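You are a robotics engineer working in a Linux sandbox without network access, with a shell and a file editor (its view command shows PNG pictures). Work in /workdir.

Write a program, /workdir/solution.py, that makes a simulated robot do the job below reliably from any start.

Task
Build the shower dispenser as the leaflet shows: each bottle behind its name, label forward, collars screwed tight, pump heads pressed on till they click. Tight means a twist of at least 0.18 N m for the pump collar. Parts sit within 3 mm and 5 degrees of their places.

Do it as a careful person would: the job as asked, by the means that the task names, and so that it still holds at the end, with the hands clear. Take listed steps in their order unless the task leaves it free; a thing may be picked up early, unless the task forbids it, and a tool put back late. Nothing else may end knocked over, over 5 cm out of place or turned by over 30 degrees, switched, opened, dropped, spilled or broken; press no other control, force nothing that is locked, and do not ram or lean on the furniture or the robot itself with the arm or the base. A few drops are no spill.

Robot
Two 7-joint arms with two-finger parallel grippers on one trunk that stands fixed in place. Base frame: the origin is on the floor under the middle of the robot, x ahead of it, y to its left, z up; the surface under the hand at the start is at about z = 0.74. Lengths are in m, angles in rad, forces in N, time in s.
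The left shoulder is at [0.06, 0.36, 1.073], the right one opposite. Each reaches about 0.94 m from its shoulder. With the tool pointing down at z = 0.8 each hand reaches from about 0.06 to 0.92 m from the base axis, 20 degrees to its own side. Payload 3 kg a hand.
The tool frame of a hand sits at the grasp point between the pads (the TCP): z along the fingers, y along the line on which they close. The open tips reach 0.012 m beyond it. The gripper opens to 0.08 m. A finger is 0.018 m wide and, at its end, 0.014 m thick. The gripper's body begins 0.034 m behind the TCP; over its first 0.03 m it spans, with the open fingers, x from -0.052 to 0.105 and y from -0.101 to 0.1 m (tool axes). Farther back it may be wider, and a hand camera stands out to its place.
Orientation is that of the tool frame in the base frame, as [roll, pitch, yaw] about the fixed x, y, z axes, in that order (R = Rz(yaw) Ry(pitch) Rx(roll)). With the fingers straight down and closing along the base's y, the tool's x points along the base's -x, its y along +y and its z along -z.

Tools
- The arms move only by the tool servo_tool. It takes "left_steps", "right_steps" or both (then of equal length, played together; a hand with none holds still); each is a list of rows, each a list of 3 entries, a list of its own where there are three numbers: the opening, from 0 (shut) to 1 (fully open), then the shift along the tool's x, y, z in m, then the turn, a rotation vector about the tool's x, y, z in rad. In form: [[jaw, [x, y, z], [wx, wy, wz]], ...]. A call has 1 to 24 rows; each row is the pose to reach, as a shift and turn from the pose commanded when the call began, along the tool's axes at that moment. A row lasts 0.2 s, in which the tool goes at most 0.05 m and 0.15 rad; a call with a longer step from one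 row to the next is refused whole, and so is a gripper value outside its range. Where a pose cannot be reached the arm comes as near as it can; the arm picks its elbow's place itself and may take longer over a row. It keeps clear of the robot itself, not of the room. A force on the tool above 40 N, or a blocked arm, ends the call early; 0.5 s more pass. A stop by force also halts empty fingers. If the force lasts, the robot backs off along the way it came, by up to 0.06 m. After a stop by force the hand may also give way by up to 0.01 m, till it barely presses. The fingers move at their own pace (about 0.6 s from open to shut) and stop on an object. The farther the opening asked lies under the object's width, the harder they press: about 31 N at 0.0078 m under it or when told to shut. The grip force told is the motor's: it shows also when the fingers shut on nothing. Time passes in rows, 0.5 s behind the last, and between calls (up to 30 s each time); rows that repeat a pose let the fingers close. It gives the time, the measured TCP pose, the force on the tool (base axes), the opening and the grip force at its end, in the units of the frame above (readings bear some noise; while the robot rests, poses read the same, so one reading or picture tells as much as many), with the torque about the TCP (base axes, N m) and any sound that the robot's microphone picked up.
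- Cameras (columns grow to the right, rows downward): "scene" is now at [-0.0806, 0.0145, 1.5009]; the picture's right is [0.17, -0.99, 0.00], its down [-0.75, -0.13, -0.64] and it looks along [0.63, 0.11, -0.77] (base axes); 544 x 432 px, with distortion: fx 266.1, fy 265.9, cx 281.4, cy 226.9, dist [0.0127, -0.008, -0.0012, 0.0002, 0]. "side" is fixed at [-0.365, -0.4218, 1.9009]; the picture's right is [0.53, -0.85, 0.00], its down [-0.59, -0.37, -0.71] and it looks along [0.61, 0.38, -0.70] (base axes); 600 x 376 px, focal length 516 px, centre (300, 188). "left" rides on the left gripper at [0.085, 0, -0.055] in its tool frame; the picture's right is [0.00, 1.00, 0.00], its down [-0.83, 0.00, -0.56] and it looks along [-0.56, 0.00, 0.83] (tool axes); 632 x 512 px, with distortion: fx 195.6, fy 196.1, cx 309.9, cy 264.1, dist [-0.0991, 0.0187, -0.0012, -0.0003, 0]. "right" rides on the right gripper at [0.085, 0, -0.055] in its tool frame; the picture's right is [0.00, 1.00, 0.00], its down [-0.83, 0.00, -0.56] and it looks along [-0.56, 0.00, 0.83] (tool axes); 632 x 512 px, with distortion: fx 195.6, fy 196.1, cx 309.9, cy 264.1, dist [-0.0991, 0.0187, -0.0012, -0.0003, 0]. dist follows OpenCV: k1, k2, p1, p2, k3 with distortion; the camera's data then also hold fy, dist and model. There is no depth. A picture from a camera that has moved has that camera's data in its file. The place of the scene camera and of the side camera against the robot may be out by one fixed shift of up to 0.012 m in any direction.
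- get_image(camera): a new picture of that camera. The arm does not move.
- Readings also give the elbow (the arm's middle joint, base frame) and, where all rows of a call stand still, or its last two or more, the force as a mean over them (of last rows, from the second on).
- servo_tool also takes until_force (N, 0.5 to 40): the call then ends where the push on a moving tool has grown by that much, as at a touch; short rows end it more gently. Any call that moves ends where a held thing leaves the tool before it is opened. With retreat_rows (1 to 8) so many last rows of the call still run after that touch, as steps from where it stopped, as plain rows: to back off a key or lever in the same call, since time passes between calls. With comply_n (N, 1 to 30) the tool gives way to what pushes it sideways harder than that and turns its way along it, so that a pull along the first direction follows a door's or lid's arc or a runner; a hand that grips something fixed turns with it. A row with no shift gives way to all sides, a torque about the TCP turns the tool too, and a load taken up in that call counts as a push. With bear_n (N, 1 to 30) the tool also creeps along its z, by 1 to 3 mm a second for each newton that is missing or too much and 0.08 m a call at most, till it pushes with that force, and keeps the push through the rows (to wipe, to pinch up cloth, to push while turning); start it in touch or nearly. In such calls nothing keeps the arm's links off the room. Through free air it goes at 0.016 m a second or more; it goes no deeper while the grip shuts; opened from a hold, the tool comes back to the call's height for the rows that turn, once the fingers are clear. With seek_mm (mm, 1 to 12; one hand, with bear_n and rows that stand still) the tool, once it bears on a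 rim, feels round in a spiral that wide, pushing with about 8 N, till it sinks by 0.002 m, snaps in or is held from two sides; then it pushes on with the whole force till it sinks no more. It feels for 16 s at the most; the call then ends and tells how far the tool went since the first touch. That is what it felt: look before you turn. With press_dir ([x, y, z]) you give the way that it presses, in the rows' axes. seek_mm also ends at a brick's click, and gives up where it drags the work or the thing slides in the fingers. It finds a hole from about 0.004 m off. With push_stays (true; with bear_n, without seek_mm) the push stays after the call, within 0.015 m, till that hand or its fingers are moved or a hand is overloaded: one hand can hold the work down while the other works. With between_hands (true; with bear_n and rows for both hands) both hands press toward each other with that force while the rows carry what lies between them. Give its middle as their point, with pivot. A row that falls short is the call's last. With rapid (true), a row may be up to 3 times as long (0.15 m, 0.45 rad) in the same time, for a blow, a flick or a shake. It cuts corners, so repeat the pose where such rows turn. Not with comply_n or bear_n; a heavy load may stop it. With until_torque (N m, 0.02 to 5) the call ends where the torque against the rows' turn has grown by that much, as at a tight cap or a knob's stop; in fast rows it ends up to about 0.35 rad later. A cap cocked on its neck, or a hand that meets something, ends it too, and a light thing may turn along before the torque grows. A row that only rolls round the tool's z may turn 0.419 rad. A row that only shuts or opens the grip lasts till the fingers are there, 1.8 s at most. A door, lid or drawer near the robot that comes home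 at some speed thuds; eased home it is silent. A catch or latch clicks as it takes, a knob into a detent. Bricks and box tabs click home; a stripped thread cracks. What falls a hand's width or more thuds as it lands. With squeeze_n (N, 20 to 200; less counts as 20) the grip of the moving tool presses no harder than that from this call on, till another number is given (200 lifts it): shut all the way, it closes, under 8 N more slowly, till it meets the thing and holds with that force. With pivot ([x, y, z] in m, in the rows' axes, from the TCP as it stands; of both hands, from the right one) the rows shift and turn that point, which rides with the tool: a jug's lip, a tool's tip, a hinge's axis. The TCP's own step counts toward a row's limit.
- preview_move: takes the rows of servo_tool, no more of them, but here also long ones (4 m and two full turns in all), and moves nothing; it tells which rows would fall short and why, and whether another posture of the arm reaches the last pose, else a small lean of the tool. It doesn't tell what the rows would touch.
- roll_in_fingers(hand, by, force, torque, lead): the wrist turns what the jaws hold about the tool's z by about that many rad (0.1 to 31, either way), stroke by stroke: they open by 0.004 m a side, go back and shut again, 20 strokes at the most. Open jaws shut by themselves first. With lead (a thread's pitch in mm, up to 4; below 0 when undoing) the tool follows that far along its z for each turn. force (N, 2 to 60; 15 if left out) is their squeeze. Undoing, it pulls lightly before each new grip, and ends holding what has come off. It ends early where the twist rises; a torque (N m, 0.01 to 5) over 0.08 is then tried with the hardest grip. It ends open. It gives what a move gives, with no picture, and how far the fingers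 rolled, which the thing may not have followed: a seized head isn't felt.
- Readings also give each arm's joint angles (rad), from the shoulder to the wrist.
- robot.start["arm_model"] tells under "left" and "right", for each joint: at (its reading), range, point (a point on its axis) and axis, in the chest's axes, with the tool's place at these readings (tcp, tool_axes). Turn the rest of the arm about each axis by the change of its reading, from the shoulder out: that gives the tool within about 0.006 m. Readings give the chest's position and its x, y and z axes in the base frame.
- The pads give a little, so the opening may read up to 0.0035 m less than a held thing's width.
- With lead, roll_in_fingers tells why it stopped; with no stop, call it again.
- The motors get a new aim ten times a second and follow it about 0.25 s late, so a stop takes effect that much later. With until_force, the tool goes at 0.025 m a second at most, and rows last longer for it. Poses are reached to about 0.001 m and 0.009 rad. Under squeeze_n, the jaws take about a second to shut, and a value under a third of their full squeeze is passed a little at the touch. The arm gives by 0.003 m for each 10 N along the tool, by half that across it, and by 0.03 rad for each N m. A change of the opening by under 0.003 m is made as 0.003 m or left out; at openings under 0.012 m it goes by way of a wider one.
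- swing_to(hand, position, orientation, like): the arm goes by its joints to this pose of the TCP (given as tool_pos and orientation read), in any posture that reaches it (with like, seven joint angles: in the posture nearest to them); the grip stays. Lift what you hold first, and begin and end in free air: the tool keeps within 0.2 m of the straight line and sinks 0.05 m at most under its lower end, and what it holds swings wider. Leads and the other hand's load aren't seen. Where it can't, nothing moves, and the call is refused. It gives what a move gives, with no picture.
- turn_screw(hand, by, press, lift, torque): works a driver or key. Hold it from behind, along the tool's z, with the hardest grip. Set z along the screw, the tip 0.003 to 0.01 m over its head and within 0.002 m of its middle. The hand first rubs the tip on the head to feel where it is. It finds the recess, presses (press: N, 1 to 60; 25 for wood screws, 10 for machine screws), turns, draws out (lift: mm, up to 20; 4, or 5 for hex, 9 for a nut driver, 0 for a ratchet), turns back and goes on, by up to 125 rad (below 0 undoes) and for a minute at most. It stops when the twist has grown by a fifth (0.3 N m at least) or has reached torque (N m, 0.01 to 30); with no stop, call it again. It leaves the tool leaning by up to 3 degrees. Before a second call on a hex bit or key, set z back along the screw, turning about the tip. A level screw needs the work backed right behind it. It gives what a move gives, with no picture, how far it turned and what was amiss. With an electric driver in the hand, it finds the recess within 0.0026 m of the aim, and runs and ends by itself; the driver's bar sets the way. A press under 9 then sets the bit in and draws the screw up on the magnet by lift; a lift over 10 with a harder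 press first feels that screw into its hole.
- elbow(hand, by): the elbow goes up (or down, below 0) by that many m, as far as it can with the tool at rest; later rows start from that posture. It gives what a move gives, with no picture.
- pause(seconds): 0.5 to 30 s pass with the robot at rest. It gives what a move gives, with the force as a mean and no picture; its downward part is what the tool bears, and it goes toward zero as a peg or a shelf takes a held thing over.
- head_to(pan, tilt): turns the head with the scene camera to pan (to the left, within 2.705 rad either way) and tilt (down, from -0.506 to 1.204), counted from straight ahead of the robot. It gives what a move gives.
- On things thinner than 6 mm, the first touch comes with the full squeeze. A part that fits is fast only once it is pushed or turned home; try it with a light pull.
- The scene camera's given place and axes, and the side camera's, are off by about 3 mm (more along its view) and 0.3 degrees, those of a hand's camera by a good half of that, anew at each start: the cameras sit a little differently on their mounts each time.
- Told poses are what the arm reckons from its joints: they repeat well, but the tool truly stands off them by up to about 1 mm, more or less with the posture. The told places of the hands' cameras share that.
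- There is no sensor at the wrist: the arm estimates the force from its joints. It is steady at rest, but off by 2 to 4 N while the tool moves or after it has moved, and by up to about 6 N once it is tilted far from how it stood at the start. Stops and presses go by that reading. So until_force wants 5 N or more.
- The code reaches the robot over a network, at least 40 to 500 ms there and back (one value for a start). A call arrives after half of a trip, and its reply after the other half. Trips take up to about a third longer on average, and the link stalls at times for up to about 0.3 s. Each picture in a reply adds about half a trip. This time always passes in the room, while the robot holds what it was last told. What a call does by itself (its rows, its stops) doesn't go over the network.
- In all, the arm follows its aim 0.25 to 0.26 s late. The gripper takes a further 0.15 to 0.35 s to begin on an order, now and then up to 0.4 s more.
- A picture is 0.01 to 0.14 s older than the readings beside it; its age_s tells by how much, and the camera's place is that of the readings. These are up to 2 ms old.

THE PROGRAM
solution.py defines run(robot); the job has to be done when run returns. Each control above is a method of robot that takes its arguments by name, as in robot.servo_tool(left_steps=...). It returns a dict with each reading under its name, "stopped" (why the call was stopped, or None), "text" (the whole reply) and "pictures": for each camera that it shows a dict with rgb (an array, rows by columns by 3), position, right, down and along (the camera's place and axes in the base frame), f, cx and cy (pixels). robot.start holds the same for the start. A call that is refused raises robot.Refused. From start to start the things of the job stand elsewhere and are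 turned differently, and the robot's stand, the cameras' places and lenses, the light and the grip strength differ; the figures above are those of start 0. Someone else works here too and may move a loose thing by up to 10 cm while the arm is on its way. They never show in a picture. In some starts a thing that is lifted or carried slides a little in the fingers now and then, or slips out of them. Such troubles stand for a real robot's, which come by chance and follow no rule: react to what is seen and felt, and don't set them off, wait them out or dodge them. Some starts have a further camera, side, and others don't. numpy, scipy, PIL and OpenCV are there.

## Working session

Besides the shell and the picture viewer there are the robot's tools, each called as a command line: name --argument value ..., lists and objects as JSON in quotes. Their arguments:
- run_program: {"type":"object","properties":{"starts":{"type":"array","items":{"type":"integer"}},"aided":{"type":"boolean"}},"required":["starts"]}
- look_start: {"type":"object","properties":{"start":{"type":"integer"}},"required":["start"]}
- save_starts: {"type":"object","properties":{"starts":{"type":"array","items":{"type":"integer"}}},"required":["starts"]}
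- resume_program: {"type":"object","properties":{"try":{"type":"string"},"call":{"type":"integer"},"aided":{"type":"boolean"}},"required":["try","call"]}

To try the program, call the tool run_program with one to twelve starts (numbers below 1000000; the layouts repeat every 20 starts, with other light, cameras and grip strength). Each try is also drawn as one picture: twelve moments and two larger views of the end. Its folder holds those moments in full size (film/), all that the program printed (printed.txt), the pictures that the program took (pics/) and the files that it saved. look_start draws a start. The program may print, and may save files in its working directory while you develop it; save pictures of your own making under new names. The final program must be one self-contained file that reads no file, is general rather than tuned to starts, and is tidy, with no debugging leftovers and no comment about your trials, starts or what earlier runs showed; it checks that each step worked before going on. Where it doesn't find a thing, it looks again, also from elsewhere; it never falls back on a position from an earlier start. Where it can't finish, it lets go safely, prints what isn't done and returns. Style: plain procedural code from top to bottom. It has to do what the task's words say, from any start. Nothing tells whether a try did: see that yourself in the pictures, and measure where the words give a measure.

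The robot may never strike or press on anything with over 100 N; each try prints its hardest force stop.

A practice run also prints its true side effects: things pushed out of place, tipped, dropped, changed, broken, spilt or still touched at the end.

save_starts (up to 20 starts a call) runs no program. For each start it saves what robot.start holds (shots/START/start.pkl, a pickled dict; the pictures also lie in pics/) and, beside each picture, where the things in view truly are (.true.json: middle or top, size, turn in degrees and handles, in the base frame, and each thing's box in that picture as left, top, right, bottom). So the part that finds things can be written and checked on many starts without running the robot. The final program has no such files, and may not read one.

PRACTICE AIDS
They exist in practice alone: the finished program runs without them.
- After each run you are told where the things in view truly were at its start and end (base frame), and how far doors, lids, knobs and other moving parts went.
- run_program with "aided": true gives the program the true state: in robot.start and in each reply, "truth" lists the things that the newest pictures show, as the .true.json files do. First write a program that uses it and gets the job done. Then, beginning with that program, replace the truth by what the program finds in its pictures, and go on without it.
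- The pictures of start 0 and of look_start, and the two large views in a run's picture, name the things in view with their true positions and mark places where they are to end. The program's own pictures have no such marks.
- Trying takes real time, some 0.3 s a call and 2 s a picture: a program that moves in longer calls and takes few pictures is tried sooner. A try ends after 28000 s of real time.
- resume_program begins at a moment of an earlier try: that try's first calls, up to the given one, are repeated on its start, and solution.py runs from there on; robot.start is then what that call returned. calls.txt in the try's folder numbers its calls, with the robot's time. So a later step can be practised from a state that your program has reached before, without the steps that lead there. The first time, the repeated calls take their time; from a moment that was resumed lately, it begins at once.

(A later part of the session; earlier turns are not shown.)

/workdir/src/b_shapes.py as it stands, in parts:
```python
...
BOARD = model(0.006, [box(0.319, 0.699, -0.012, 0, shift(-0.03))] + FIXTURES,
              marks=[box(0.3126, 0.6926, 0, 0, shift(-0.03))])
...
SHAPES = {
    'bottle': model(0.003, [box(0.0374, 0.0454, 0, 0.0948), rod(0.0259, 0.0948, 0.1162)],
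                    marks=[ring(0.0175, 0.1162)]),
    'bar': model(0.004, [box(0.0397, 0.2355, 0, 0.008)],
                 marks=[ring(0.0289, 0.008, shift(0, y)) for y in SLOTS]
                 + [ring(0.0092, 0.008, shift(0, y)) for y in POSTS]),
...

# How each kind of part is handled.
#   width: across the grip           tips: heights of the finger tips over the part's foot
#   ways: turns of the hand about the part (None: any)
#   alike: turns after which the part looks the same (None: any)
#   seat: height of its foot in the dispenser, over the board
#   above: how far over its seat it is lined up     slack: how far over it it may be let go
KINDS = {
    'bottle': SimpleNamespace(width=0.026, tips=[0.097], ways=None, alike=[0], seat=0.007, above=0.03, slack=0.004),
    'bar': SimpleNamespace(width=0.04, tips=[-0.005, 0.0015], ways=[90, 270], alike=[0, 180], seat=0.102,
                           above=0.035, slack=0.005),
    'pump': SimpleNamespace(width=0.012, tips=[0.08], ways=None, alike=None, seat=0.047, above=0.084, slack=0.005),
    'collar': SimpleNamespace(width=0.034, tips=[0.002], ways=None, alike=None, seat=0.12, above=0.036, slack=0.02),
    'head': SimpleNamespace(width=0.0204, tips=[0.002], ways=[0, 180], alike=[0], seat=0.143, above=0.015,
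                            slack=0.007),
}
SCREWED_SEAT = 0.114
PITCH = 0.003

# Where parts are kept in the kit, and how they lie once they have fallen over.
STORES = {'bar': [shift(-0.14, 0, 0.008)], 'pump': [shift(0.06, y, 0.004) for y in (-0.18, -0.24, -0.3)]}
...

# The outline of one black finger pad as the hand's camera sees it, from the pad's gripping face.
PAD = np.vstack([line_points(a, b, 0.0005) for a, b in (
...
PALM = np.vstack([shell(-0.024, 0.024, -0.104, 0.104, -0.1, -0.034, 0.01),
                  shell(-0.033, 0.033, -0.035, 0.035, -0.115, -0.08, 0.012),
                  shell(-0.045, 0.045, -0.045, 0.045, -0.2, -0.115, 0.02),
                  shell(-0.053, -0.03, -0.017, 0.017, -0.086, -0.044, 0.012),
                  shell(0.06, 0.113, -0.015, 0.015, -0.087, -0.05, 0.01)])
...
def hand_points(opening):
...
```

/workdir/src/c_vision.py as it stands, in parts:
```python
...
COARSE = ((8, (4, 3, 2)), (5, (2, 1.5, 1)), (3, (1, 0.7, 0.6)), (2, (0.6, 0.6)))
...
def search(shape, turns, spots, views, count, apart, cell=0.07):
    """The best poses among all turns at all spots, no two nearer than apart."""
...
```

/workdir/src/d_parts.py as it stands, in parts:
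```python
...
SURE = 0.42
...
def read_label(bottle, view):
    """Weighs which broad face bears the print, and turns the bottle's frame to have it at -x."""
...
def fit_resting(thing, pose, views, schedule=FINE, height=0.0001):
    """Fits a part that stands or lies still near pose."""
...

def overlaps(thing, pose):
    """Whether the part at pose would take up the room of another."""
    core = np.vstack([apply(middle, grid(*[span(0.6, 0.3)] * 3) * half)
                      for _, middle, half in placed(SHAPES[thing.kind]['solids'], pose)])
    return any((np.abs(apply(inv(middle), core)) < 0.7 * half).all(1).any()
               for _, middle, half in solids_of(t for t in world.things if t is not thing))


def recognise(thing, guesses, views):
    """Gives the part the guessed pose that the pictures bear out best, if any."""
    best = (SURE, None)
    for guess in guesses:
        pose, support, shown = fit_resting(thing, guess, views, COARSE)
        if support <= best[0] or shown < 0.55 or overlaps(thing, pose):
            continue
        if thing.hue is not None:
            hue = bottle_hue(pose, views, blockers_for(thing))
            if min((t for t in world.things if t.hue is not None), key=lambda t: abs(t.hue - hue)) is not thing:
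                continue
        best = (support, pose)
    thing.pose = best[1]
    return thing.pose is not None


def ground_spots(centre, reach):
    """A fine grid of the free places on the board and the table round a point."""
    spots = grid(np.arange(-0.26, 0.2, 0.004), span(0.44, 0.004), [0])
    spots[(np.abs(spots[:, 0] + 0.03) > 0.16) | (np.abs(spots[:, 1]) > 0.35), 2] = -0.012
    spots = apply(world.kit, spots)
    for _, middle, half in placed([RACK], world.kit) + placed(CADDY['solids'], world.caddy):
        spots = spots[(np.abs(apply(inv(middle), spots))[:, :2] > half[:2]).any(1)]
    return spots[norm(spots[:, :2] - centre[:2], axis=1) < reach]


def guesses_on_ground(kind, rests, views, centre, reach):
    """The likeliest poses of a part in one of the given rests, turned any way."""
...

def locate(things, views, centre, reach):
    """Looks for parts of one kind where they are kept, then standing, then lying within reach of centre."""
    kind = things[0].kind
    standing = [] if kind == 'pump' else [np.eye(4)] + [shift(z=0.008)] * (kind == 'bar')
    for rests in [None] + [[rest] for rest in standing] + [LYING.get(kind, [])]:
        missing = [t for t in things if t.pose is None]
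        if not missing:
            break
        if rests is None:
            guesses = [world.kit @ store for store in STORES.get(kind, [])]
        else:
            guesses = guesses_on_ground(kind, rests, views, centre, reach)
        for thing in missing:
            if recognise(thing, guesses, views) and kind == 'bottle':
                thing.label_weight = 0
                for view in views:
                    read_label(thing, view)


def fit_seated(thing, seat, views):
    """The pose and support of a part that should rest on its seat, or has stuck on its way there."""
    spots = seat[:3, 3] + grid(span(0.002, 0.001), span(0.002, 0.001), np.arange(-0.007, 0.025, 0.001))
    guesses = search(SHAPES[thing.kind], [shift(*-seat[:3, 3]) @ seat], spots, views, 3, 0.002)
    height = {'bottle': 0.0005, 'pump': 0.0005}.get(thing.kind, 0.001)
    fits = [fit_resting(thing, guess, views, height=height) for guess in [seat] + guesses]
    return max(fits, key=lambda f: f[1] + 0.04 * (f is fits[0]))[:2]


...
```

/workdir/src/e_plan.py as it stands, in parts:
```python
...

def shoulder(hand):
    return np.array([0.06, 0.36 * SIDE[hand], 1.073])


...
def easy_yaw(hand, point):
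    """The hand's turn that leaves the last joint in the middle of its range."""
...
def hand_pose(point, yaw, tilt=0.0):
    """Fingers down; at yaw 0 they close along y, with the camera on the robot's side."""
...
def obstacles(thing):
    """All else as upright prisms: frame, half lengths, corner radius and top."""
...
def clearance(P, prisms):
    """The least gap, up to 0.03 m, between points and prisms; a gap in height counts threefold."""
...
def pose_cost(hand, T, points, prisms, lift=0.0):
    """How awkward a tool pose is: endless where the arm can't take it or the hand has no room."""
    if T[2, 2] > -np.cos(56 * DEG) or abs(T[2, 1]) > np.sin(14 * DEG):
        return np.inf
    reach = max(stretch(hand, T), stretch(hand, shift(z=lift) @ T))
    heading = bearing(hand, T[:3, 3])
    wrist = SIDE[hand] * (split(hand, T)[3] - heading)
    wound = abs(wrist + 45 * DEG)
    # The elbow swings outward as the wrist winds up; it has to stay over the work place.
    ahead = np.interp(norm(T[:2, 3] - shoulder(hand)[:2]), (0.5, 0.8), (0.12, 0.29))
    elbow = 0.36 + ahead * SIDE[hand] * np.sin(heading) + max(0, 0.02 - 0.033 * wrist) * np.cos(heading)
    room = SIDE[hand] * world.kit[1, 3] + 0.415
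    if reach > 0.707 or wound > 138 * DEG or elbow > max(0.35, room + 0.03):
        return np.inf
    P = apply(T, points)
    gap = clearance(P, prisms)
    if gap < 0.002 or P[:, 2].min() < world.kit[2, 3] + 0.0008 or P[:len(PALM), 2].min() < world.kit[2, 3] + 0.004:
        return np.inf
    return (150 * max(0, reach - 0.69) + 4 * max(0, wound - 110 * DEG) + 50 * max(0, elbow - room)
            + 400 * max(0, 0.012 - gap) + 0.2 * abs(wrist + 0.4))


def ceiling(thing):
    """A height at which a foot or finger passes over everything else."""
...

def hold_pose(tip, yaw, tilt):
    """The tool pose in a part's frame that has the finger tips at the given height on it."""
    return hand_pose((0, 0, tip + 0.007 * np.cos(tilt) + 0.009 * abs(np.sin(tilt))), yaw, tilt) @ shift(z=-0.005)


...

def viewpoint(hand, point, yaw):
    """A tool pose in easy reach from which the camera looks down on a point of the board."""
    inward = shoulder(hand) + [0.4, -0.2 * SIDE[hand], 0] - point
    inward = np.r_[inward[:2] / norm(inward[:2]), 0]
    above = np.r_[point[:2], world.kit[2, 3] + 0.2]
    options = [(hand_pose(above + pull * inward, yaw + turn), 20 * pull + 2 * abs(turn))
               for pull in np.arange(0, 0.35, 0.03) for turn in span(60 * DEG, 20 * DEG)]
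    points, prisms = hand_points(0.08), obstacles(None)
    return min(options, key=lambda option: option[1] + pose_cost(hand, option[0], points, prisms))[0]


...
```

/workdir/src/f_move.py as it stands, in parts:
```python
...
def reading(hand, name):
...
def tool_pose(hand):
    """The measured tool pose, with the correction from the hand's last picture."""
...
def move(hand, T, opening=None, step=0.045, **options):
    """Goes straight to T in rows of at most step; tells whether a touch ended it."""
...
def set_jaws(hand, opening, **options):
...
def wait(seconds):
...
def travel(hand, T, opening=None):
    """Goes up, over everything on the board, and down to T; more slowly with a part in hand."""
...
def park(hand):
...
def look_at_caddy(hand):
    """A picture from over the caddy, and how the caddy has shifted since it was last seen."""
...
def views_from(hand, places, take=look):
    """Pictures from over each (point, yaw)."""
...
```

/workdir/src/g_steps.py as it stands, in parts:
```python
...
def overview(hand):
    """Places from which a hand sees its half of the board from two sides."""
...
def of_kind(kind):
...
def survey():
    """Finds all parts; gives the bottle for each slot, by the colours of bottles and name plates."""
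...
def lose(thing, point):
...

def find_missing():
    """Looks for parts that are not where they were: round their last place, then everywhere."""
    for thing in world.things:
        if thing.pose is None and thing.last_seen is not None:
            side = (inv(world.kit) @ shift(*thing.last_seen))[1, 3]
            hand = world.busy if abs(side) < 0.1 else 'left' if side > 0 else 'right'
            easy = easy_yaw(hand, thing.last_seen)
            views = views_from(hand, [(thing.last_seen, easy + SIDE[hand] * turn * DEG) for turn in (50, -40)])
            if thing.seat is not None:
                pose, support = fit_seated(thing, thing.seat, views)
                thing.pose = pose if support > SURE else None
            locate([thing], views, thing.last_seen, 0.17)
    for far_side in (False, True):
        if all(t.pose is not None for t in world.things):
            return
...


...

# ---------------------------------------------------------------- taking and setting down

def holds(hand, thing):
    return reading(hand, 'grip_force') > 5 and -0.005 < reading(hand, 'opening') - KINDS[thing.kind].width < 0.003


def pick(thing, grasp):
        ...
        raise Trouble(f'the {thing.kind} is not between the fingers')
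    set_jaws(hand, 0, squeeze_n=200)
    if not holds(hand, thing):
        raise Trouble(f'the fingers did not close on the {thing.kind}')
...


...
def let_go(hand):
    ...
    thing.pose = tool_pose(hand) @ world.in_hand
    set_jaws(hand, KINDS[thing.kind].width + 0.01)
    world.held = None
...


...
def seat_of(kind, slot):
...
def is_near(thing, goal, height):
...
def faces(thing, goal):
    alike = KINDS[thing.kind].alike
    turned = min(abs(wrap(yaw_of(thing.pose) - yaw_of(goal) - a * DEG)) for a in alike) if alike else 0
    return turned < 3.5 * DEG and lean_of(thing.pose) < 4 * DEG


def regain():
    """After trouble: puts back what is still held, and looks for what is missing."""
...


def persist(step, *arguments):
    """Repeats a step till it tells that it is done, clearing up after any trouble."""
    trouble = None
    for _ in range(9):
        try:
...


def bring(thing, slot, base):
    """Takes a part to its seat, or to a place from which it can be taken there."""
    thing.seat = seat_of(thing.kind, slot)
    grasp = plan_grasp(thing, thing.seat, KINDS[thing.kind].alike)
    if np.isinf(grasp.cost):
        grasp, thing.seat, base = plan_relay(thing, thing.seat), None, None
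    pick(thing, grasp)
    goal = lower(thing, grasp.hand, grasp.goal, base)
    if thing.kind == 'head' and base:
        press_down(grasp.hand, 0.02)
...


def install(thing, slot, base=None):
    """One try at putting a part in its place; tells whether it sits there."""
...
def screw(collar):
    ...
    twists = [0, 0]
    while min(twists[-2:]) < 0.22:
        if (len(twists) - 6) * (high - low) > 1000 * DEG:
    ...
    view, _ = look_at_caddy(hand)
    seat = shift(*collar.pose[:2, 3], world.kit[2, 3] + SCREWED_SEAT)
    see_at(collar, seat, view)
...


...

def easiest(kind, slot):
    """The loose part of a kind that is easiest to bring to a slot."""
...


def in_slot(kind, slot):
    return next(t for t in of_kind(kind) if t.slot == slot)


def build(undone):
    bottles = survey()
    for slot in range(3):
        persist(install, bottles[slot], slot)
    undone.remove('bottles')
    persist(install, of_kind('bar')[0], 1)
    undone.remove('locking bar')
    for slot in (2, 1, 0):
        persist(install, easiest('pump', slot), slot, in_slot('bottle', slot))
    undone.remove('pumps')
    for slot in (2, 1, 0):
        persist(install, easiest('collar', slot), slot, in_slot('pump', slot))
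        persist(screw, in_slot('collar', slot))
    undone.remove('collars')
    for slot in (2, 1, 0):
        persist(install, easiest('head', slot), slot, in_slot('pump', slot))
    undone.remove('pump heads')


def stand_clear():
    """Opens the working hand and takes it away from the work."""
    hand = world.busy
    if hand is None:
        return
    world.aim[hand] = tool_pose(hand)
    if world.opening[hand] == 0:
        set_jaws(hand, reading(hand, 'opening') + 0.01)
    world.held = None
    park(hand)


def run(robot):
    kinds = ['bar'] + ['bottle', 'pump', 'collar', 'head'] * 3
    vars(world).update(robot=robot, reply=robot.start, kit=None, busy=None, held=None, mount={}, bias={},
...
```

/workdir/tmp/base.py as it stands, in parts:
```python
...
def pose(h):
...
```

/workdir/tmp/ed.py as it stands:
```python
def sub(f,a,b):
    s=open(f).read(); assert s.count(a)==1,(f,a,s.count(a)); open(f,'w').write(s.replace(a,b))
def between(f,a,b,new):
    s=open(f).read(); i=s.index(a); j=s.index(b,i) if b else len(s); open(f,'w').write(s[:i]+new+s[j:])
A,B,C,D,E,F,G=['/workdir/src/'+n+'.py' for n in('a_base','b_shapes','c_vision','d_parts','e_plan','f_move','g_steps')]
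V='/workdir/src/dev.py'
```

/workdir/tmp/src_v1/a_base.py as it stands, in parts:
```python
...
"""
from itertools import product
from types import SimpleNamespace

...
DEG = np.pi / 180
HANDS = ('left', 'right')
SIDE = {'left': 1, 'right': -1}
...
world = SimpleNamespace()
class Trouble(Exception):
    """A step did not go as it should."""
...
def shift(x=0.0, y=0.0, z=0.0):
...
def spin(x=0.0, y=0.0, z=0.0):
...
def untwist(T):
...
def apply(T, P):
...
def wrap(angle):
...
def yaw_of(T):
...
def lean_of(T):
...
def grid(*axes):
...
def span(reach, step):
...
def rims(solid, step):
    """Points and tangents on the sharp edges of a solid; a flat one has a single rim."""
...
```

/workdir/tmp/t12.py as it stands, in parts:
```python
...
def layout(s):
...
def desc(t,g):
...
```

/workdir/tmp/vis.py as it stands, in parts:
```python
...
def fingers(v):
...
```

```bash
cd /workdir/tmp && cp -r ../src src_v2 && cat > e1.py <<'E'
from ed import *
sub(A, "from itertools import product\n", "from functools import lru_cache\nfrom itertools import islice, product\n")
between(B, "# Where parts are kept in the kit", "# The outline of one black", '''# Where parts are kept in the kit.
STORES = {'bar': [shift(-0.14, 0, 0.008)], 'pump': [shift(0.06, y, 0.004) for y in (-0.18, -0.24, -0.3)]}


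def toppled(kind, turn, lean):
    """A part turned about its axis and tipped over by so many degrees, resting on the ground."""
    points = np.vstack([rims(solid, 0.001)[:, :3] for solid in SHAPES[kind]['solids']])
    T = spin(y=lean * DEG) @ spin(z=turn * DEG)
    x, y, _ = apply(T, np.array([0, 0, 0.055]))
    return shift(-x, -y, -apply(T, points)[:, 2].min()) @ T


# How parts can rest on the ground, the likeliest first: standing, lying, leaning on something.
RESTS = {
    'bottle': [[np.eye(4)], [toppled('bottle', turn, 90) for turn in (0, 90)],
               [toppled('bottle', turn, lean) for turn in (0, 90) for lean in range(12, 85, 11)]],
    'bar': [[np.eye(4)], [shift(z=0.008)]],
    'pump': [[toppled('pump', 0, lean) for lean in (82.5, 109)],
             [toppled('pump', 0, lean) for lean in range(10, 75, 9)]],
    'collar': [[np.eye(4)]],
    'head': [[np.eye(4)]],
}

''')
sub(D, '''def overlaps(thing, pose):''', '''def fit_any_turn(thing, pose, views):
    """Fits a resting part near pose; a pump head's thin spout is sought all round it."""
    fits = [fit_resting(thing, pose, views, COARSE)]
    if thing.kind == 'head':
        spot = fits[0][0][:3, 3]
        turns = [spin(z=yaw) for yaw in span(180 * DEG, 5 * DEG)]
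        fits += [fit_resting(thing, guess, views) for guess in search(SHAPES['head'], turns, spot[None], views, 1, 0)]
    return max(fits, key=lambda f: f[1])


def overlaps(thing, pose):''')
sub(D, '''    thing.pose = best[1]
    return thing.pose is not None
''', '''    if best[1] is not None:
        thing.pose = fit_any_turn(thing, best[1], views)[0]
    return thing.pose is not None


def ground(P, margin=0.0):
    """The height of the board, or of the table beside it, under points."""
    _, middle, half = BOARD['solids'][0]
    on_board = (np.abs(apply(inv(world.kit @ middle), P))[:, :2] < half[:2] + margin).all(1)
    return world.kit[2, 3] - 2 * half[2] * ~on_board
''')
sub(D, '''    spots = grid(np.arange(-0.26, 0.2, 0.004), span(0.44, 0.004), [0])
    spots[(np.abs(spots[:, 0] + 0.03) > 0.16) | (np.abs(spots[:, 1]) > 0.35), 2] = -0.012
    spots = apply(world.kit, spots)
''', '''    spots = apply(world.kit, grid(np.arange(-0.28, 0.22, 0.004), span(0.48, 0.004), [0]))
    spots[:, 2] = ground(spots)
''')
between(D, "def locate(things, views, centre, reach):", "def fit_seated", '''def locate(things, views, centre, reach):
    """Looks for parts of one kind where they are kept, then on the ground within reach of centre."""
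    kind = things[0].kind
    for rests in [None] + RESTS[kind]:
        missing = [t for t in things if t.pose is None]
        if not missing:
            break
        if rests is None:
            guesses = [world.kit @ store for store in STORES.get(kind, [])]
        else:
            guesses = guesses_on_ground(kind, rests, views, centre, reach)
        for thing in missing:
            if recognise(thing, guesses, views) and kind == 'bottle':
                thing.label_weight = 0
                for view in views:
                    read_label(thing, view)


''')
sub(E, '''    gap = clearance(P, prisms)
    if gap < 0.002 or P[:, 2].min() < world.kit[2, 3] + 0.0008 or P[:len(PALM), 2].min() < world.kit[2, 3] + 0.004:
        return np.inf
''', '''    gap, heights = clearance(P, prisms), P[:, 2] - ground(P, 0.003)
    if gap < 0.002 or heights.min() < 0.0008 or heights[:len(PALM)].min() < 0.004:
        return np.inf
''')
between(E, "def hold_pose(tip, yaw, tilt):", "def viewpoint(", '''@lru_cache(maxsize=None)
def hold_pose(tip, yaw, tilt):
    """The tool pose in a part's frame with the finger tips at the given height on it; angles in degrees."""
    height = tip + 0.007 * np.cos(tilt * DEG) + 0.009 * abs(np.sin(tilt * DEG))
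    return hand_pose((0, 0, height), yaw * DEG, tilt * DEG) @ shift(z=-0.005)


def plan_grasp(thing, goal, alike):
    """The easiest way to take a part and set it down at goal, or at goal turned by one of alike.
    Where room is short the hand leans, or stands aside so that one finger draws the part in."""
    kind, prisms, top = KINDS[thing.kind], obstacles(thing), ceiling(thing)
    yaws = range(0, 360, 5)
    small = thing.kind in ('collar', 'head')
    asides = (0, -0.01, 0.01, -0.018, 0.018) if small else (0,)
    hands = [h for h in HANDS if (inv(world.kit) @ thing.pose)[1, 3] * SIDE[h] > -0.1]
    leans = np.array([lean_of(thing.pose), lean_of(goal)]) / DEG
    options = sorted((norm(leans - abs(tilt)) / 14 + 200 * abs(aside) + kind.tips.index(tip), hand, tip, tilt, aside)
                     for hand, tip, tilt, aside in product(hands, kind.tips, range(-90, 91, 5), asides)
                     if np.abs(leans - abs(tilt)).max() < 57)
    best = NO_WAY
    for base, hand, tip, tilt, aside in options:
        if base > best.cost - 0.5:
            break
        opening = kind.width + (0.01 + 2 * abs(aside) if aside else 0.016 if small else 0.024)
        wide, narrow = hand_points(opening), hand_points(kind.width + 0.01)
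        puts = {}
        for way in kind.ways or yaws:
            take = hold_pose(tip, way, tilt) @ shift(y=aside)
            cost = base + pose_cost(hand, thing.pose @ take, wide, prisms, top - thing.pose[2, 3])
            for turn in (alike or yaws) if cost < best.cost else ():
                yaw = (way + turn) % 360
                if yaw not in puts:
                    puts[yaw] = pose_cost(hand, goal @ hold_pose(tip, yaw, tilt), narrow, prisms, top - goal[2, 3])
                total = cost + puts[yaw] + 0.3 * abs(wrap(yaw_of(thing.pose) - yaw_of(goal) - turn * DEG))
                if total < best.cost:
                    best = SimpleNamespace(cost=total, hand=hand, take=take, opening=opening,
                                           goal=goal @ spin(z=turn * DEG))
    return best


def free_places(thing, rest, yaws):
    """Where on the board a part has room in the given rest, the places nearest to it first."""
    prisms, edges = obstacles(thing), SHAPES[thing.kind]['edges'][::3, :3]
    spots = apply(world.kit, grid(np.arange(-0.15, 0.1, 0.045), span(0.3, 0.05), [0]))
    for spot, yaw in product(sorted(spots, key=lambda p: norm(p - thing.pose[:3, 3])), yaws):
        place = shift(*spot) @ spin(z=yaw) @ rest
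        P = apply(place, edges)
        if clearance(P, prisms) > 0.02 and ground(P).min() == world.kit[2, 3]:
            yield place


def plan_via(thing, places, goal):
    """The easiest among the first few ways to set a part down at one of places,
    from where it can be taken on to goal or, with none given, be stood up."""
    start, alike = thing.pose, KINDS[thing.kind].alike

    def ways():
        for place in places:
            thing.pose = place
            if goal is None:
                onward = plan_grasp(thing, shift(*place[:2, 3], world.kit[2, 3]), None)
            else:
                onward = plan_grasp(thing, goal, alike)
            thing.pose = start
            grasp = plan_grasp(thing, place, alike if lean_of(place) < 10 * DEG else [0]) if onward is not NO_WAY else NO_WAY
            if grasp is not NO_WAY:
                grasp.cost += onward.cost
                yield grasp

    return min(islice(ways(), 25), key=lambda grasp: grasp.cost, default=NO_WAY)


def plan_relay(thing, goal):
    """A move to a free place from which a part can be taken on to goal; or, for one that has fallen
    over, to where it lies better."""
    yaws = yaw_of(goal) + span(160 * DEG, 40 * DEG)
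    if thing.kind in STORES:
        places = [world.kit @ store for store in STORES[thing.kind] if not overlaps(thing, world.kit @ store)]
    else:
        places = islice(free_places(thing, np.eye(4), yaws if KINDS[thing.kind].alike else [0]), 90)
    grasp = plan_via(thing, places, goal)
    if grasp is NO_WAY and lean_of(thing.pose) > 30 * DEG:
        turn = 90 * round(np.arctan2(thing.pose[2, 1], -thing.pose[2, 0]) / (90 * DEG))
        rest = toppled(thing.kind, turn, 90 if thing.kind == 'bottle' else 82.5)
        grasp = plan_via(thing, free_places(thing, rest, yaws), None if thing.kind == 'bottle' else goal)
    if grasp is NO_WAY:
        raise Trouble(f'there is no way to take the {thing.kind}')
    return grasp


''')
sub(E, "def shoulder(hand):", "NO_WAY = SimpleNamespace(cost=np.inf)\n\n\ndef shoulder(hand):")
E
python3 e1.py; cat t12.py
```

```text
from h import *
import json
def layout(s):
    tj=json.load(open(glob.glob(f'/workdir/shots/{s}/pics/*scene.true.json')[0])); al={}
    for f in glob.glob(f'/workdir/shots/{s}/pics/*.true.json'):
        tj=json.load(open(f)); tj=tj if isinstance(tj,list) else tj[[k for k in tj if isinstance(tj[k],list)][0]]
        for t in tj:
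            if 'foot_top_z' in t: al[t['name'],tuple(t['centre'])]=t
    T=true_things(al.values())
    for t in T: t.slot=None; t.hue=None; t.last_seen=None
    world.things=T; C=of_kind('bar')[0].pose; world.kit=world.caddy=shift(C[0,3]+.14,C[1,3],.752); world.busy='left'; world.held=None
def desc(t,g):
    if np.isinf(g.cost): return 'NONE'
    return '%s%.0f'%(g.hand[0],g.cost)+('t%.0f'%(lean_of(g.take@DOWN)/DEG) if lean_of(g.take@DOWN)>.01 else '')+('a' if abs(grip_frame(g.take,np.eye(4))[:3,1]@g.take[:3,3])>.002 else '')
if __name__=='__main__':
  for s in range(20):
    layout(s); out=[]; t0=time.time()
    def do(t,slot):
        goal=world.kit@shift(0,SLOTS[slot],KINDS[t.kind].seat); g=plan_grasp(t,goal,KINDS[t.kind].alike); world.busy=getattr(g,'hand','right'); out.append(desc(t,g) if np.isfinite(g.cost) else 'RELAY:'+desc(t,plan_relay(t,goal))); t.pose=goal; t.slot=slot
    for i,n in enumerate(('gel','cond','sham')): do([t for t in world.things if n in t.name][0],i)
    do(of_kind('bar')[0],1)
    for k in('pump','collar','head'):
        out.append('|')
        for slot in(2,1,0):
            do(easiest(k,slot),slot)
            if k=='head': h,T=plan_press(in_slot(k,slot).pose[:3,3]+[0,0,.034]); out[-1]+='/'+h[0]; world.busy=h
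            if k=='collar':
                h,lo,hi=plan_strokes(in_slot(k,slot)); world.busy=h; out[-1]+='/%s%.0f'%(h[0],(hi-lo)/DEG); in_slot(k,slot).pose[2,3]-=.006
    print(s,world.kit[:2,3],*out,'%.0fs'%(time.time()-t0),flush=True)
```

```bash
cd /workdir/tmp && cat > e1.py <<'E'
from ed import *
sub(E, '''            grasp = plan_grasp(thing, place, alike if lean_of(place) < 10 * DEG else [0]) if onward is not NO_WAY else NO_WAY
''', '''            grasp = NO_WAY if onward is NO_WAY else plan_grasp(thing, place, alike)
''')
between(G, "def find_missing():", "# ---------------------------------------------------------------- taking and setting down", '''def drop_stale(views, point):
    """Forgets the places of the loose parts round a point that the pictures show to be empty."""
    for thing in world.things:
        if thing.pose is not None and thing.slot is None and norm((thing.pose[:3, 3] - point)[:2]) < 0.2:
            _, support, shown = fit_resting(thing, thing.pose, views)
            if support < 0.25 and shown > 0.8:
                lose(thing, thing.pose[:3, 3])


def look_round(thing):
    """Looks for a part round the place where it was last seen."""
    point = thing.last_seen
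    side = (inv(world.kit) @ shift(*point))[1, 3]
    hand = world.busy if abs(side) < 0.1 else 'left' if side > 0 else 'right'
    views = views_from(hand, [(point, easy_yaw(hand, point) + SIDE[hand] * turn * DEG) for turn in (50, -40)])
    drop_stale(views, point)
    if thing.seat is not None and norm((thing.seat[:3, 3] - point)[:2]) < 0.03:
        thing.pose, support = fit_seated(thing, thing.seat, views)
        if support < SURE or not is_near(thing, thing.seat, 0.025):
            thing.pose = None
    locate([thing], views, point, 0.17)


def find_missing():
    """Looks for parts that are not where they were: round their last place, then everywhere."""
    for thing in world.things:
        if thing.pose is None and thing.last_seen is not None:
            look_round(thing)
    for far_side in (False, True):
        if all(t.pose is not None for t in world.things):
            return
        views = []
        for hand in sorted(HANDS, key=lambda h: h != world.busy):
            places = overview(hand)
            if far_side:
                places = [(point + [0.09, 0, 0], yaw - SIDE[hand] * 60 * DEG) for point, yaw in places]
            views += views_from(hand, places)
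        for kind in KINDS:
            locate(of_kind(kind), views, world.kit[:3, 3], 0.55)
    for thing in world.things:
        if thing.pose is None:
            raise Trouble(f'a {thing.kind} is not to be found')


def check_loose_parts(view, thing):
    """Follows the part to be taken, and makes sure that it and those round it are still there."""
    start = thing.pose
    thing.pose, support, _ = fit_any_turn(thing, start, [view])
    if support < 0.38:
        lose(thing, start[:3, 3])
    drop_stale([view], start[:3, 3])
    if any(t.pose is None for t in world.things):
        raise Trouble('a part has been moved')
    if thing.kind == 'bottle':
        read_label(thing, view)
    change = untwist(inv(start) @ thing.pose)
    if norm(change[:3]) > 0.004 or norm(change[3:]) > 8 * DEG:
        raise Trouble(f'the {thing.kind} is not quite where it was')


def make_sure_of_label(bottle):
    """Looks squarely at the broad faces of a standing bottle till it is clear which has the label."""
    hand = 'left' if (inv(world.kit) @ bottle.pose)[1, 3] > -0.1 else 'right'
    easy = easy_yaw(hand, bottle.pose[:3, 3])
    for yaw in sorted(yaw_of(bottle.pose) + np.array([0, np.pi]), key=lambda yaw: abs(wrap(yaw - easy))):
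        if bottle.label_weight < 0.5:
            point = bottle.pose[:3, 3] - 0.07 * np.array([np.cos(yaw), np.sin(yaw), 0])
            read_label(bottle, views_from(hand, [(point, yaw)])[0])


''')
between(G, "def regain():", "def persist(", '''def free_hand():
    """Puts back what is still held, and opens the fingers."""
    hand, thing = world.busy, world.held
    wait(1.0)
    world.aim[hand] = tool_pose(hand)
    if thing and holds(hand, thing):
        back = world.origin @ inv(world.in_hand)
        travel(hand, shift(z=KINDS[thing.kind].above) @ back)
        move(hand, shift(z=-0.002) @ back, until_force=8)
        let_go(hand)
    elif thing:
        world.held = None
        lose(thing, world.aim[hand][:3, 3])
    if world.opening[hand] == 0:
        set_jaws(hand, reading(hand, 'opening') + 0.01)


def regain():
    """After trouble: frees the hand, looks for what is missing, and checks the caddy's place."""
    free_hand()
    find_missing()
    travel(world.busy, viewpoint(world.busy, world.caddy[:3, 3], yaw_of(world.caddy)))
    look_at_caddy(world.busy)


''')
sub(G, '''    thing.seat = seat_of(thing.kind, slot)
    grasp = plan_grasp(thing, thing.seat, KINDS[thing.kind].alike)
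    if np.isinf(grasp.cost):
''', '''    thing.seat = seat_of(thing.kind, slot)
    fallen = thing.kind == 'bottle' and lean_of(thing.pose) > 30 * DEG
    if thing.kind == 'bottle' and not fallen:
        make_sure_of_label(thing)
    grasp = NO_WAY if fallen else plan_grasp(thing, thing.seat, KINDS[thing.kind].alike)
    if grasp is NO_WAY:
''')
sub(G, '''        if np.isinf(grasp.cost):
            raise Trouble('there is no way to turn''', '''        if grasp is NO_WAY:
            raise Trouble('there is no way to turn''')
sub(G, "    while min(twists[-2:]) < 0.22:", "    while min(twists[-2:]) < 0.22 or sum(twists[-2:]) < 0.6:")
between(G, "def stand_clear():", "def run(robot):", '''def stand_clear():
    """Takes the working hand away from the work, empty."""
    if world.busy:
        free_hand()
        park(world.busy)


''')
E
python3 e1.py; cat > t13.py <<'E'
from t12 import *
import sys
rng=np.random.default_rng(int(sys.argv[1])); kind=sys.argv[2]
for k in range(int(sys.argv[3])):
    s=rng.integers(20); layout(s); t0=time.time()
    if kind=='pump':
        for i,n in enumerate(('gel','cond','sham')):
            b=[t for t in world.things if n in t.name][0]; b.pose=seat_of('bottle',i); b.slot=i
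        b=of_kind('bar')[0]; b.pose=seat_of('bar',1); b.slot=1
    t=of_kind(kind)[rng.integers(3)]; p=t.pose[:3,3].copy()
    while True:
        q=p+np.r_[rng.normal(0,0.045,2),0]; q[2]=ground(q[None])[0]
        T=shift(*q)@spin(z=rng.uniform(-3.14,3.14))@(toppled('bottle',90*rng.integers(4),90) if kind=='bottle' else toppled('pump',0,82.5))
        P=apply(T,SHAPES[kind]['edges'][:,:3])
        if clearance(P,obstacles(t))>0.001 and (q[2]>.75 or ground(P).max()<.75): break
    t.pose=T; goal=seat_of(kind,1); out=[]
    for step in range(4):
        g=NO_WAY if (kind=='bottle' and lean_of(t.pose)>.5) else plan_grasp(t,goal,KINDS[kind].alike)
        if g is not NO_WAY: out.append('seat:'+desc(t,g)); break
        try: g=plan_relay(t,goal)
        except Trouble: out.append('FAIL'); break
        out.append(('lie:' if lean_of(g.goal)>.5 else 'stand:')+desc(t,g)); t.pose=g.goal
    print(s,world.kit[:2,3],(inv(world.kit)@T)[:3,3],'neck to %.0f'%(np.arctan2(T[1,2],T[0,2])/DEG),*out,'%.0fs'%(time.time()-t0),flush=True)
E
(python3 t13.py 0 bottle 16 > o1.txt 2>&1 & python3 t13.py 1 pump 16 > o2.txt 2>&1; wait); cat o1.txt o2.txt
```

```text
17 [0.61 0.  ] [0.11 0.21 0.02] neck to -174 FAIL 8s
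16 [0.71 0.1 ] [0.07 0.21 0.02] neck to 16 FAIL 6s
11 [0.66 0.1 ] [0.05 0.23 0.02] neck to 129 stand:l6t55 seat:l0 4s
0 [0.56 0.1 ] [0.11 0.34 0.02] neck to -170 lie:l9t90 stand:l6t55 seat:l1 11s
2 [0.76 0.05] [-0.07  0.33  0.02] neck to -42 FAIL 11s
9 [ 0.56 -0.05] [0.03 0.25 0.02] neck to 80 stand:l8t40 seat:l1 3s
16 [0.71 0.1 ] [0.12 0.12 0.02] neck to 140 FAIL 7s
18 [ 0.61 -0.05] [0.14 0.16 0.02] neck to 140 FAIL 7s
4 [0.76 0.  ] [0.09 0.26 0.02] neck to 107 stand:l8t50 seat:l2t10 9s
14 [0.61 0.05] [-0.06  0.28  0.02] neck to -108 stand:l6t55 seat:l1 3s
1 [0.61 0.15] [0.09 0.22 0.02] neck to -108 FAIL 8s
15 [0.66 0.05] [0.05 0.26 0.02] neck to -0 lie:l7t90 stand:l5t50 seat:l0 9s
0 [0.56 0.1 ] [0.08 0.15 0.02] neck to 82 FAIL 9s
19 [0.61 0.15] [0.16 0.22 0.02] neck to 131 stand:l10t55 seat:l1 5s
19 [0.61 0.15] [0.1  0.28 0.02] neck to 140 stand:l7t55 seat:l0 4s
7 [0.66 0.  ] [0.12 0.25 0.02] neck to -174 FAIL 8s
9 [ 0.56 -0.05] [ 0.04 -0.22  0.  ] neck to 10 FAIL 39s
17 [0.61 0.  ] [ 0.06 -0.29  0.  ] neck to 122 FAIL 51s
11 [0.66 0.1 ] [ 0.04 -0.16  0.  ] neck to -111 FAIL 35s
9 [ 0.56 -0.05] [ 0.07 -0.17  0.  ] neck to -28 FAIL 39s
11 [0.66 0.1 ] [-0.04 -0.29  0.  ] neck to 58 FAIL 34s
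5 [0.61 0.05] [ 0.04 -0.21  0.  ] neck to 69 FAIL 34s
14 [0.61 0.05] [ 0.07 -0.32  0.  ] neck to 48 FAIL 33s
15 [0.66 0.05] [ 0.13 -0.17  0.  ] neck to -109 FAIL 36s
15 [0.66 0.05] [ 0.03 -0.37  0.  ] neck to 31 FAIL 30s
9 [ 0.56 -0.05] [-0.06 -0.39 -0.01] neck to -19 seat:r8t50 0s
11 [0.66 0.1 ] [ 0.   -0.24  0.  ] neck to -78 FAIL 34s
3 [0.71 0.  ] [ 0.09 -0.21  0.  ] neck to 170 FAIL 47s
17 [0.61 0.  ] [ 0.03 -0.34  0.  ] neck to 35 FAIL 33s
6 [0.61 0.05] [-0.01 -0.21  0.  ] neck to -74 FAIL 38s
12 [0.61 0.05] [ 0.03 -0.26  0.  ] neck to -96 FAIL 29s
1 [0.61 0.15] [ 0.03 -0.43 -0.01] neck to 45 FAIL 29s
```

```bash
cd /workdir/tmp && cat > e1.py <<'E'
from ed import *
between(B, "# How each kind of part is handled.", "SCREWED_SEAT", '''# How each kind of part is handled.
#   grips: height of the finger tips over the part's foot, its width there, and the turns of the hand about it
#   alike: turns after which the part looks the same
#   seat: height of its foot in the dispenser, over the board
#   above: how far over its seat it is lined up
#   slack: how far over its seat it may be let go
ANY = range(0, 360, 5)
KINDS = {
    'bottle': SimpleNamespace(grips=[(0.097, 0.026, ANY)], alike=[0], seat=0.007, above=0.03, slack=0.004),
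    'bar': SimpleNamespace(grips=[(tip, 0.04, [90, 270]) for tip in (-0.005, 0.0015)], alike=[0, 180],
                           seat=0.102, above=0.035, slack=0.005),
    'pump': SimpleNamespace(grips=[(0.08, 0.012, ANY)], alike=ANY, seat=0.047, above=0.084, slack=0.005),
    'collar': SimpleNamespace(grips=[(0.002, 0.034, ANY)], alike=ANY, seat=0.12, above=0.036, slack=0.02),
    'head': SimpleNamespace(grips=[(0.002, 0.0204, [0, 180])], alike=[0], seat=0.143, above=0.015, slack=0.007),
}
# A bottle that has fallen over may also be taken by its body.
BODY_GRIPS = [(tip, width, ways) for tip in (0.07, 0.04, 0.012)
              for width, ways in ((0.0454, [0, 180]), (0.0374, [90, 270]))]
''')
between(E, "def plan_grasp(thing, goal, alike):", "def free_places(", '''def has_fallen(thing):
    return lean_of(thing.pose) > 30 * DEG


def fouls_itself(kind, hold):
    """Whether the palm would meet the very part that the fingers hold."""
    P = apply(hold, PALM)
    return any((np.abs(apply(inv(middle), P)) < half + 0.002).all(1).any()
               for _, middle, half in SHAPES[kind]['solids'])


def plan_grasp(thing, goal, alike):
    """The easiest way to take a part and set it down at goal, or at goal turned by one of alike.
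    Where room is short the hand leans, or stands aside so that one finger draws the part in."""
    prisms, top = obstacles(thing), ceiling(thing)
    grips = KINDS[thing.kind].grips + BODY_GRIPS * (thing.kind == 'bottle' and has_fallen(thing))
    small = thing.kind in ('collar', 'head')
    asides = (0, -0.01, 0.01, -0.018, 0.018) if small else (0,)
    hands = [h for h in HANDS if (inv(world.kit) @ thing.pose)[1, 3] * SIDE[h] > -0.1]
    leans = np.array([lean_of(thing.pose), lean_of(goal)]) / DEG
    options = sorted((norm(leans - abs(tilt)) / 14 + 200 * abs(aside) + min(i, 1), hand, i, tilt, aside)
                     for hand, i, tilt, aside in product(hands, range(len(grips)), range(-125, 126, 5), asides)
                     if np.abs(leans - abs(tilt)).max() < 57 and (i or abs(tilt) <= 90))
    best = NO_WAY
    for base, hand, i, tilt, aside in options:
        if base > best.cost - 0.5:
            break
        tip, width, ways = grips[i]
        if i and fouls_itself(thing.kind, hold_pose(tip, ways[0], tilt)):
            continue
        opening = width + (0.01 + 2 * abs(aside) if aside else 0.016 if small else 0.024)
        wide, narrow = hand_points(opening), hand_points(width + 0.01)
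        puts = {}
        for way in ways:
            take = hold_pose(tip, way, tilt) @ shift(y=aside)
            cost = base + pose_cost(hand, thing.pose @ take, wide, prisms, top - thing.pose[2, 3])
            for turn in alike if cost < best.cost else ():
                yaw = (way + turn) % 360
                if yaw not in puts:
                    puts[yaw] = pose_cost(hand, goal @ hold_pose(tip, yaw, tilt), narrow, prisms, top - goal[2, 3])
                total = cost + puts[yaw] + 0.3 * abs(wrap(yaw_of(thing.pose) - yaw_of(goal) - turn * DEG))
                if total < best.cost:
                    best = SimpleNamespace(cost=total, hand=hand, take=take, width=width, opening=opening,
                                           goal=goal @ spin(z=turn * DEG))
    return best


''')
sub(E, "shift(*place[:2, 3], world.kit[2, 3]), None)", "shift(*place[:2, 3], world.kit[2, 3]), ANY)")
sub(E, '''    yaws = yaw_of(goal) + span(160 * DEG, 40 * DEG)
''', '''    if plan_grasp(thing, thing.pose, [0]) is NO_WAY:
        raise Trouble(f'there is no room to take the {thing.kind}')
    yaws = yaw_of(goal) + span(160 * DEG, 40 * DEG)
''')
sub(E, "yaws if KINDS[thing.kind].alike else [0]", "[0] if thing.kind == 'collar' else yaws")
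sub(E, "if grasp is NO_WAY and lean_of(thing.pose) > 30 * DEG:", "if grasp is NO_WAY and has_fallen(thing):")
sub(G, '''def holds(hand, thing):
    return reading(hand, 'grip_force') > 5 and -0.005 < reading(hand, 'opening') - KINDS[thing.kind].width < 0.003
''', '''def holds(hand):
    return reading(hand, 'grip_force') > 5 and -0.005 < reading(hand, 'opening') - world.width < 0.003
''')
s=open(G).read().replace("holds(hand, thing)","holds(hand)"); open(G,'w').write(s)
sub(G, '''    set_jaws(hand, 0, squeeze_n=200)
    if not''', '''    world.width = grasp.width
    set_jaws(hand, 0, squeeze_n=200)
    if not''')
sub(G, "KINDS[thing.kind].width + 0.01)", "world.width + 0.01)")
sub(G, '''    alike = KINDS[thing.kind].alike
    turned = min(abs(wrap(yaw_of(thing.pose) - yaw_of(goal) - a * DEG)) for a in alike) if alike else 0
''', '''    turned = min(abs(wrap(yaw_of(thing.pose) - yaw_of(goal) - turn * DEG)) for turn in KINDS[thing.kind].alike)
''')
sub(G, "thing.kind == 'bottle' and lean_of(thing.pose) > 30 * DEG", "thing.kind == 'bottle' and has_fallen(thing)")
sub(G, "for _ in range(9):", "for _ in range(14):")
between(G, "def easiest(kind, slot):", "def stand_clear():", '''def in_slot(kind, slot):
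    return next(t for t in of_kind(kind) if t.slot == slot)


def install_bottles(bottles):
    """One try with the next bottle, one that has fallen over last; tells whether all are in."""
    slot = min((slot for slot in range(3) if bottles[slot].slot is None), key=lambda s: has_fallen(bottles[s]))
    install(bottles[slot], slot)
    return all(bottle.slot is not None for bottle in bottles.values())


def install_any(kind, slot, under):
    """One try with the loose part of a kind that is at the slot already, or is the easiest to bring."""
    seat = seat_of(kind, slot)
    thing = min((t for t in of_kind(kind) if t.slot is None),
                key=lambda t: -1 if is_near(t, seat, 0.03) else plan_grasp(t, seat, KINDS[kind].alike).cost)
    return install(thing, slot, in_slot(under, slot))


def build(undone):
    persist(install_bottles, survey())
    undone.remove('bottles')
    persist(install, of_kind('bar')[0], 1)
    undone.remove('locking bar')
    for slot in (2, 1, 0):
        persist(install_any, 'pump', slot, 'bottle')
    undone.remove('pumps')
    for slot in (2, 1, 0):
        persist(install_any, 'collar', slot, 'pump')
        persist(screw, in_slot('collar', slot))
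    undone.remove('collars')
    for slot in (2, 1, 0):
        persist(install_any, 'head', slot, 'pump')
    undone.remove('pump heads')


''')
sub('t13.py', "    t=of_kind(kind)[rng.integers(3)]; p=", "    t=of_kind(kind)[rng.integers(3)]\n    for o,i in zip([o for o in of_kind(kind) if o is not t],(0,2)): o.pose=seat_of(kind,i); o.slot=i\n    p=")
sub('t12.py', "if __name__=='__main__':", "def easiest(k,slot): return min((t for t in of_kind(k) if t.slot is None),key=lambda t:plan_grasp(t,seat_of(k,slot),KINDS[k].alike).cost)\nif __name__=='__main__':")
E
python3 e1.py; (python3 t13.py 0 bottle 30 > o1.txt 2>&1 & python3 t13.py 1 pump 16 > o2.txt 2>&1; wait); cat o1.txt o2.txt
```

```text
Traceback (most recent call last):
  File "/workdir/tmp/t13.py", line 22, in <module>
    try: g=plan_relay(t,goal)
           ~~~~~~~~~~^^^^^^^^
  File "/workdir/src/e_plan.py", line 187, in plan_relay
    if plan_grasp(thing, thing.pose, [0]) is NO_WAY:
       ~~~~~~~~~~^^^^^^^^^^^^^^^^^^^^^^^^
  File "/workdir/src/e_plan.py", line 120, in plan_grasp
    grips = KINDS[thing.kind].grips + BODY_GRIPS * (thing.kind == 'bottle' and has_fallen(thing))
                                      ~~~~~~~~~~~^~~~~~~~~~~~~~~~~~~~~~~~~~~~~~~~~~~~~~~~~~~~~~~~
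TypeError: can't multiply sequence by non-int of type 'numpy.bool'
9 [ 0.56 -0.05] [ 0.04 -0.22  0.  ] neck to 10 FAIL 0s
17 [0.61 0.  ] [ 0.06 -0.29  0.  ] neck to 122 FAIL 0s
11 [0.66 0.1 ] [ 0.04 -0.16  0.  ] neck to -111 FAIL 0s
9 [ 0.56 -0.05] [ 0.07 -0.17  0.  ] neck to -28 FAIL 0s
11 [0.66 0.1 ] [-0.04 -0.29  0.  ] neck to 58 FAIL 0s
5 [0.61 0.05] [ 0.04 -0.21  0.  ] neck to 69 FAIL 0s
14 [0.61 0.05] [ 0.07 -0.32  0.  ] neck to 48 FAIL 0s
15 [0.66 0.05] [ 0.13 -0.17  0.  ] neck to -109 FAIL 0s
15 [0.66 0.05] [ 0.03 -0.37  0.  ] neck to 31 FAIL 0s
9 [ 0.56 -0.05] [-0.06 -0.39 -0.01] neck to -19 seat:r8t50 0s
11 [0.66 0.1 ] [ 0.   -0.24  0.  ] neck to -78 FAIL 0s
3 [0.71 0.  ] [ 0.09 -0.21  0.  ] neck to 170 FAIL 0s
17 [0.61 0.  ] [ 0.03 -0.34  0.  ] neck to 35 FAIL 0s
6 [0.61 0.05] [-0.01 -0.21  0.  ] neck to -74 FAIL 0s
12 [0.61 0.05] [ 0.03 -0.26  0.  ] neck to -96 FAIL 0s
1 [0.61 0.15] [ 0.03 -0.43 -0.01] neck to 45 FAIL 0s
```

```bash
cd /workdir/tmp && cat > e1.py <<'E'
from ed import *
sub(E, "    return lean_of(thing.pose) > 30 * DEG", "    return bool(lean_of(thing.pose) > 30 * DEG)")
sub('t13.py', "P=apply(T,SHAPES[kind]['edges'][:,:3])", "P=apply(T,np.vstack([rims(x,.004)[:,:3] for x in SHAPES[kind]['solids']]))")
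E
python3 e1.py; (python3 t13.py 0 bottle 30 > o1.txt 2>&1 & python3 t13.py 1 pump 20 > o2.txt 2>&1; wait); cat o1.txt o2.txt
```

```text
17 [0.61 0.  ] [0.11 0.21 0.02] neck to -174 lie:l7t90 stand:l6t55 seat:l1 16s
16 [0.71 0.1 ] [0.07 0.21 0.02] neck to 16 lie:l7t90 stand:l6t55 seat:l0 12s
11 [0.66 0.1 ] [0.05 0.23 0.02] neck to 129 stand:l6t55 seat:l0 4s
0 [0.56 0.1 ] [-0.04  0.25  0.02] neck to 15 stand:l7t50 seat:l0 2s
1 [0.61 0.15] [0.05 0.28 0.02] neck to -135 lie:l6t90 stand:l5t50 seat:l0 13s
13 [0.71 0.05] [0.16 0.18 0.02] neck to 179 lie:l7t90 stand:l6t55 seat:l1 16s
16 [0.71 0.1 ] [0.02 0.23 0.02] neck to 68 stand:l6t55 seat:l1 3s
7 [0.66 0.  ] [0.05 0.34 0.02] neck to -68 stand:l5t55 seat:l0 2s
8 [0.66 0.  ] [0.02 0.26 0.02] neck to -51 lie:l6t90 stand:l6t45 seat:l1 11s
11 [0.66 0.1 ] [-0.02  0.29  0.02] neck to -39 stand:l6t55 seat:l0 2s
6 [0.61 0.05] [0.12 0.19 0.02] neck to 135 lie:l5t90 stand:l5t50 seat:l0 14s
1 [0.61 0.15] [-0.15  0.28  0.02] neck to -18 stand:l6t45 seat:l1 2s
15 [0.66 0.05] [0.05 0.32 0.02] neck to -108 stand:l8t55 seat:l0 3s
18 [ 0.61 -0.05] [-0.09  0.22  0.02] neck to 62 stand:l6t40 seat:l0 3s
3 [0.71 0.  ] [0.05 0.15 0.02] neck to 46 lie:l6t90 stand:l6t45 seat:l0 12s
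15 [0.66 0.05] [0.05 0.26 0.02] neck to -0 lie:l6t90 stand:l5t55 seat:l0 11s
8 [0.66 0.  ] [-0.04  0.29  0.02] neck to -14 stand:l9t55 seat:l1 2s
16 [0.71 0.1 ] [0.06 0.19 0.02] neck to 155 lie:l5t90 stand:l6t50 seat:l0 15s
3 [0.71 0.  ] [0.07 0.19 0.02] neck to 168 stand:l9t45 seat:l0 4s
0 [0.56 0.1 ] [-0.01  0.25  0.02] neck to -126 lie:l6t90 stand:l5t50 seat:l0 14s
10 [0.66 0.15] [0.01 0.27 0.02] neck to -7 lie:l5t90 stand:l6t55 seat:l0 11s
4 [0.76 0.  ] [0.05 0.27 0.02] neck to 14 lie:l7t95 stand:l7t55 seat:l1t5 21s
13 [0.71 0.05] [0.13 0.16 0.02] neck to -174 lie:l7t90 stand:l6t55 seat:l0 16s
1 [0.61 0.15] [0.12 0.34 0.02] neck to -156 stand:l6t40 seat:l0 3s
16 [0.71 0.1 ] [0.15 0.22 0.02] neck to 168 lie:l5t90 stand:l6t55 seat:l1 14s
2 [0.76 0.05] [-0.06  0.17  0.02] neck to 19 lie:l6t90 stand:l5t45 seat:l0 15s
15 [0.66 0.05] [-0.03  0.33  0.02] neck to -31 stand:l5t55 seat:l0 2s
16 [0.71 0.1 ] [0.06 0.32 0.02] neck to 19 lie:l6t90 stand:l6t55 seat:l0 12s
4 [0.76 0.  ] [0.07 0.23 0.02] neck to -34 lie:l7t100 stand:l6t45 seat:l1t5 23s
18 [ 0.61 -0.05] [0.12 0.22 0.02] neck to 119 stand:l7t55 seat:l1 5s
9 [ 0.56 -0.05] [ 0.04 -0.22  0.  ] neck to 10 FAIL 0s
17 [0.61 0.  ] [ 0.   -0.24  0.  ] neck to -78 FAIL 0s
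9 [ 0.56 -0.05] [ 0.12 -0.16  0.  ] neck to 167 FAIL 0s
17 [0.61 0.  ] [-0.01 -0.18  0.  ] neck to 48 FAIL 0s
1 [0.61 0.15] [ 0.13 -0.23  0.  ] neck to -109 FAIL 0s
15 [0.66 0.05] [ 0.03 -0.37  0.  ] neck to 31 FAIL 0s
9 [ 0.56 -0.05] [-0.06 -0.39 -0.01] neck to -19 seat:r8t50 0s
11 [0.66 0.1 ] [ 0.   -0.24  0.  ] neck to -78 FAIL 0s
3 [0.71 0.  ] [ 0.03 -0.14  0.  ] neck to -96 FAIL 0s
1 [0.61 0.15] [ 0.03 -0.43 -0.01] neck to 45 FAIL 0s
16 [0.71 0.1 ] [ 0.12 -0.38 -0.01] neck to 170 FAIL 0s
15 [0.66 0.05] [-0.05 -0.09  0.  ] neck to -40 FAIL 0s
13 [0.71 0.05] [ 0.01 -0.27  0.  ] neck to 84 FAIL 0s
1 [0.61 0.15] [-0.05 -0.17  0.  ] neck to 14 FAIL 0s
10 [0.66 0.15] [ 0.05 -0.36  0.  ] neck to 36 FAIL 0s
0 [0.56 0.1 ] [-0.04 -0.14  0.  ] neck to -41 FAIL 0s
9 [ 0.56 -0.05] [ 0.02 -0.25  0.  ] neck to 92 FAIL 0s
8 [0.66 0.  ] [ 0.04 -0.07  0.  ] neck to -27 FAIL 0s
15 [0.66 0.05] [-0.04 -0.2   0.  ] neck to -48 FAIL 0s
9 [ 0.56 -0.05] [ 0.01 -0.14  0.  ] neck to -78 FAIL 0s
```

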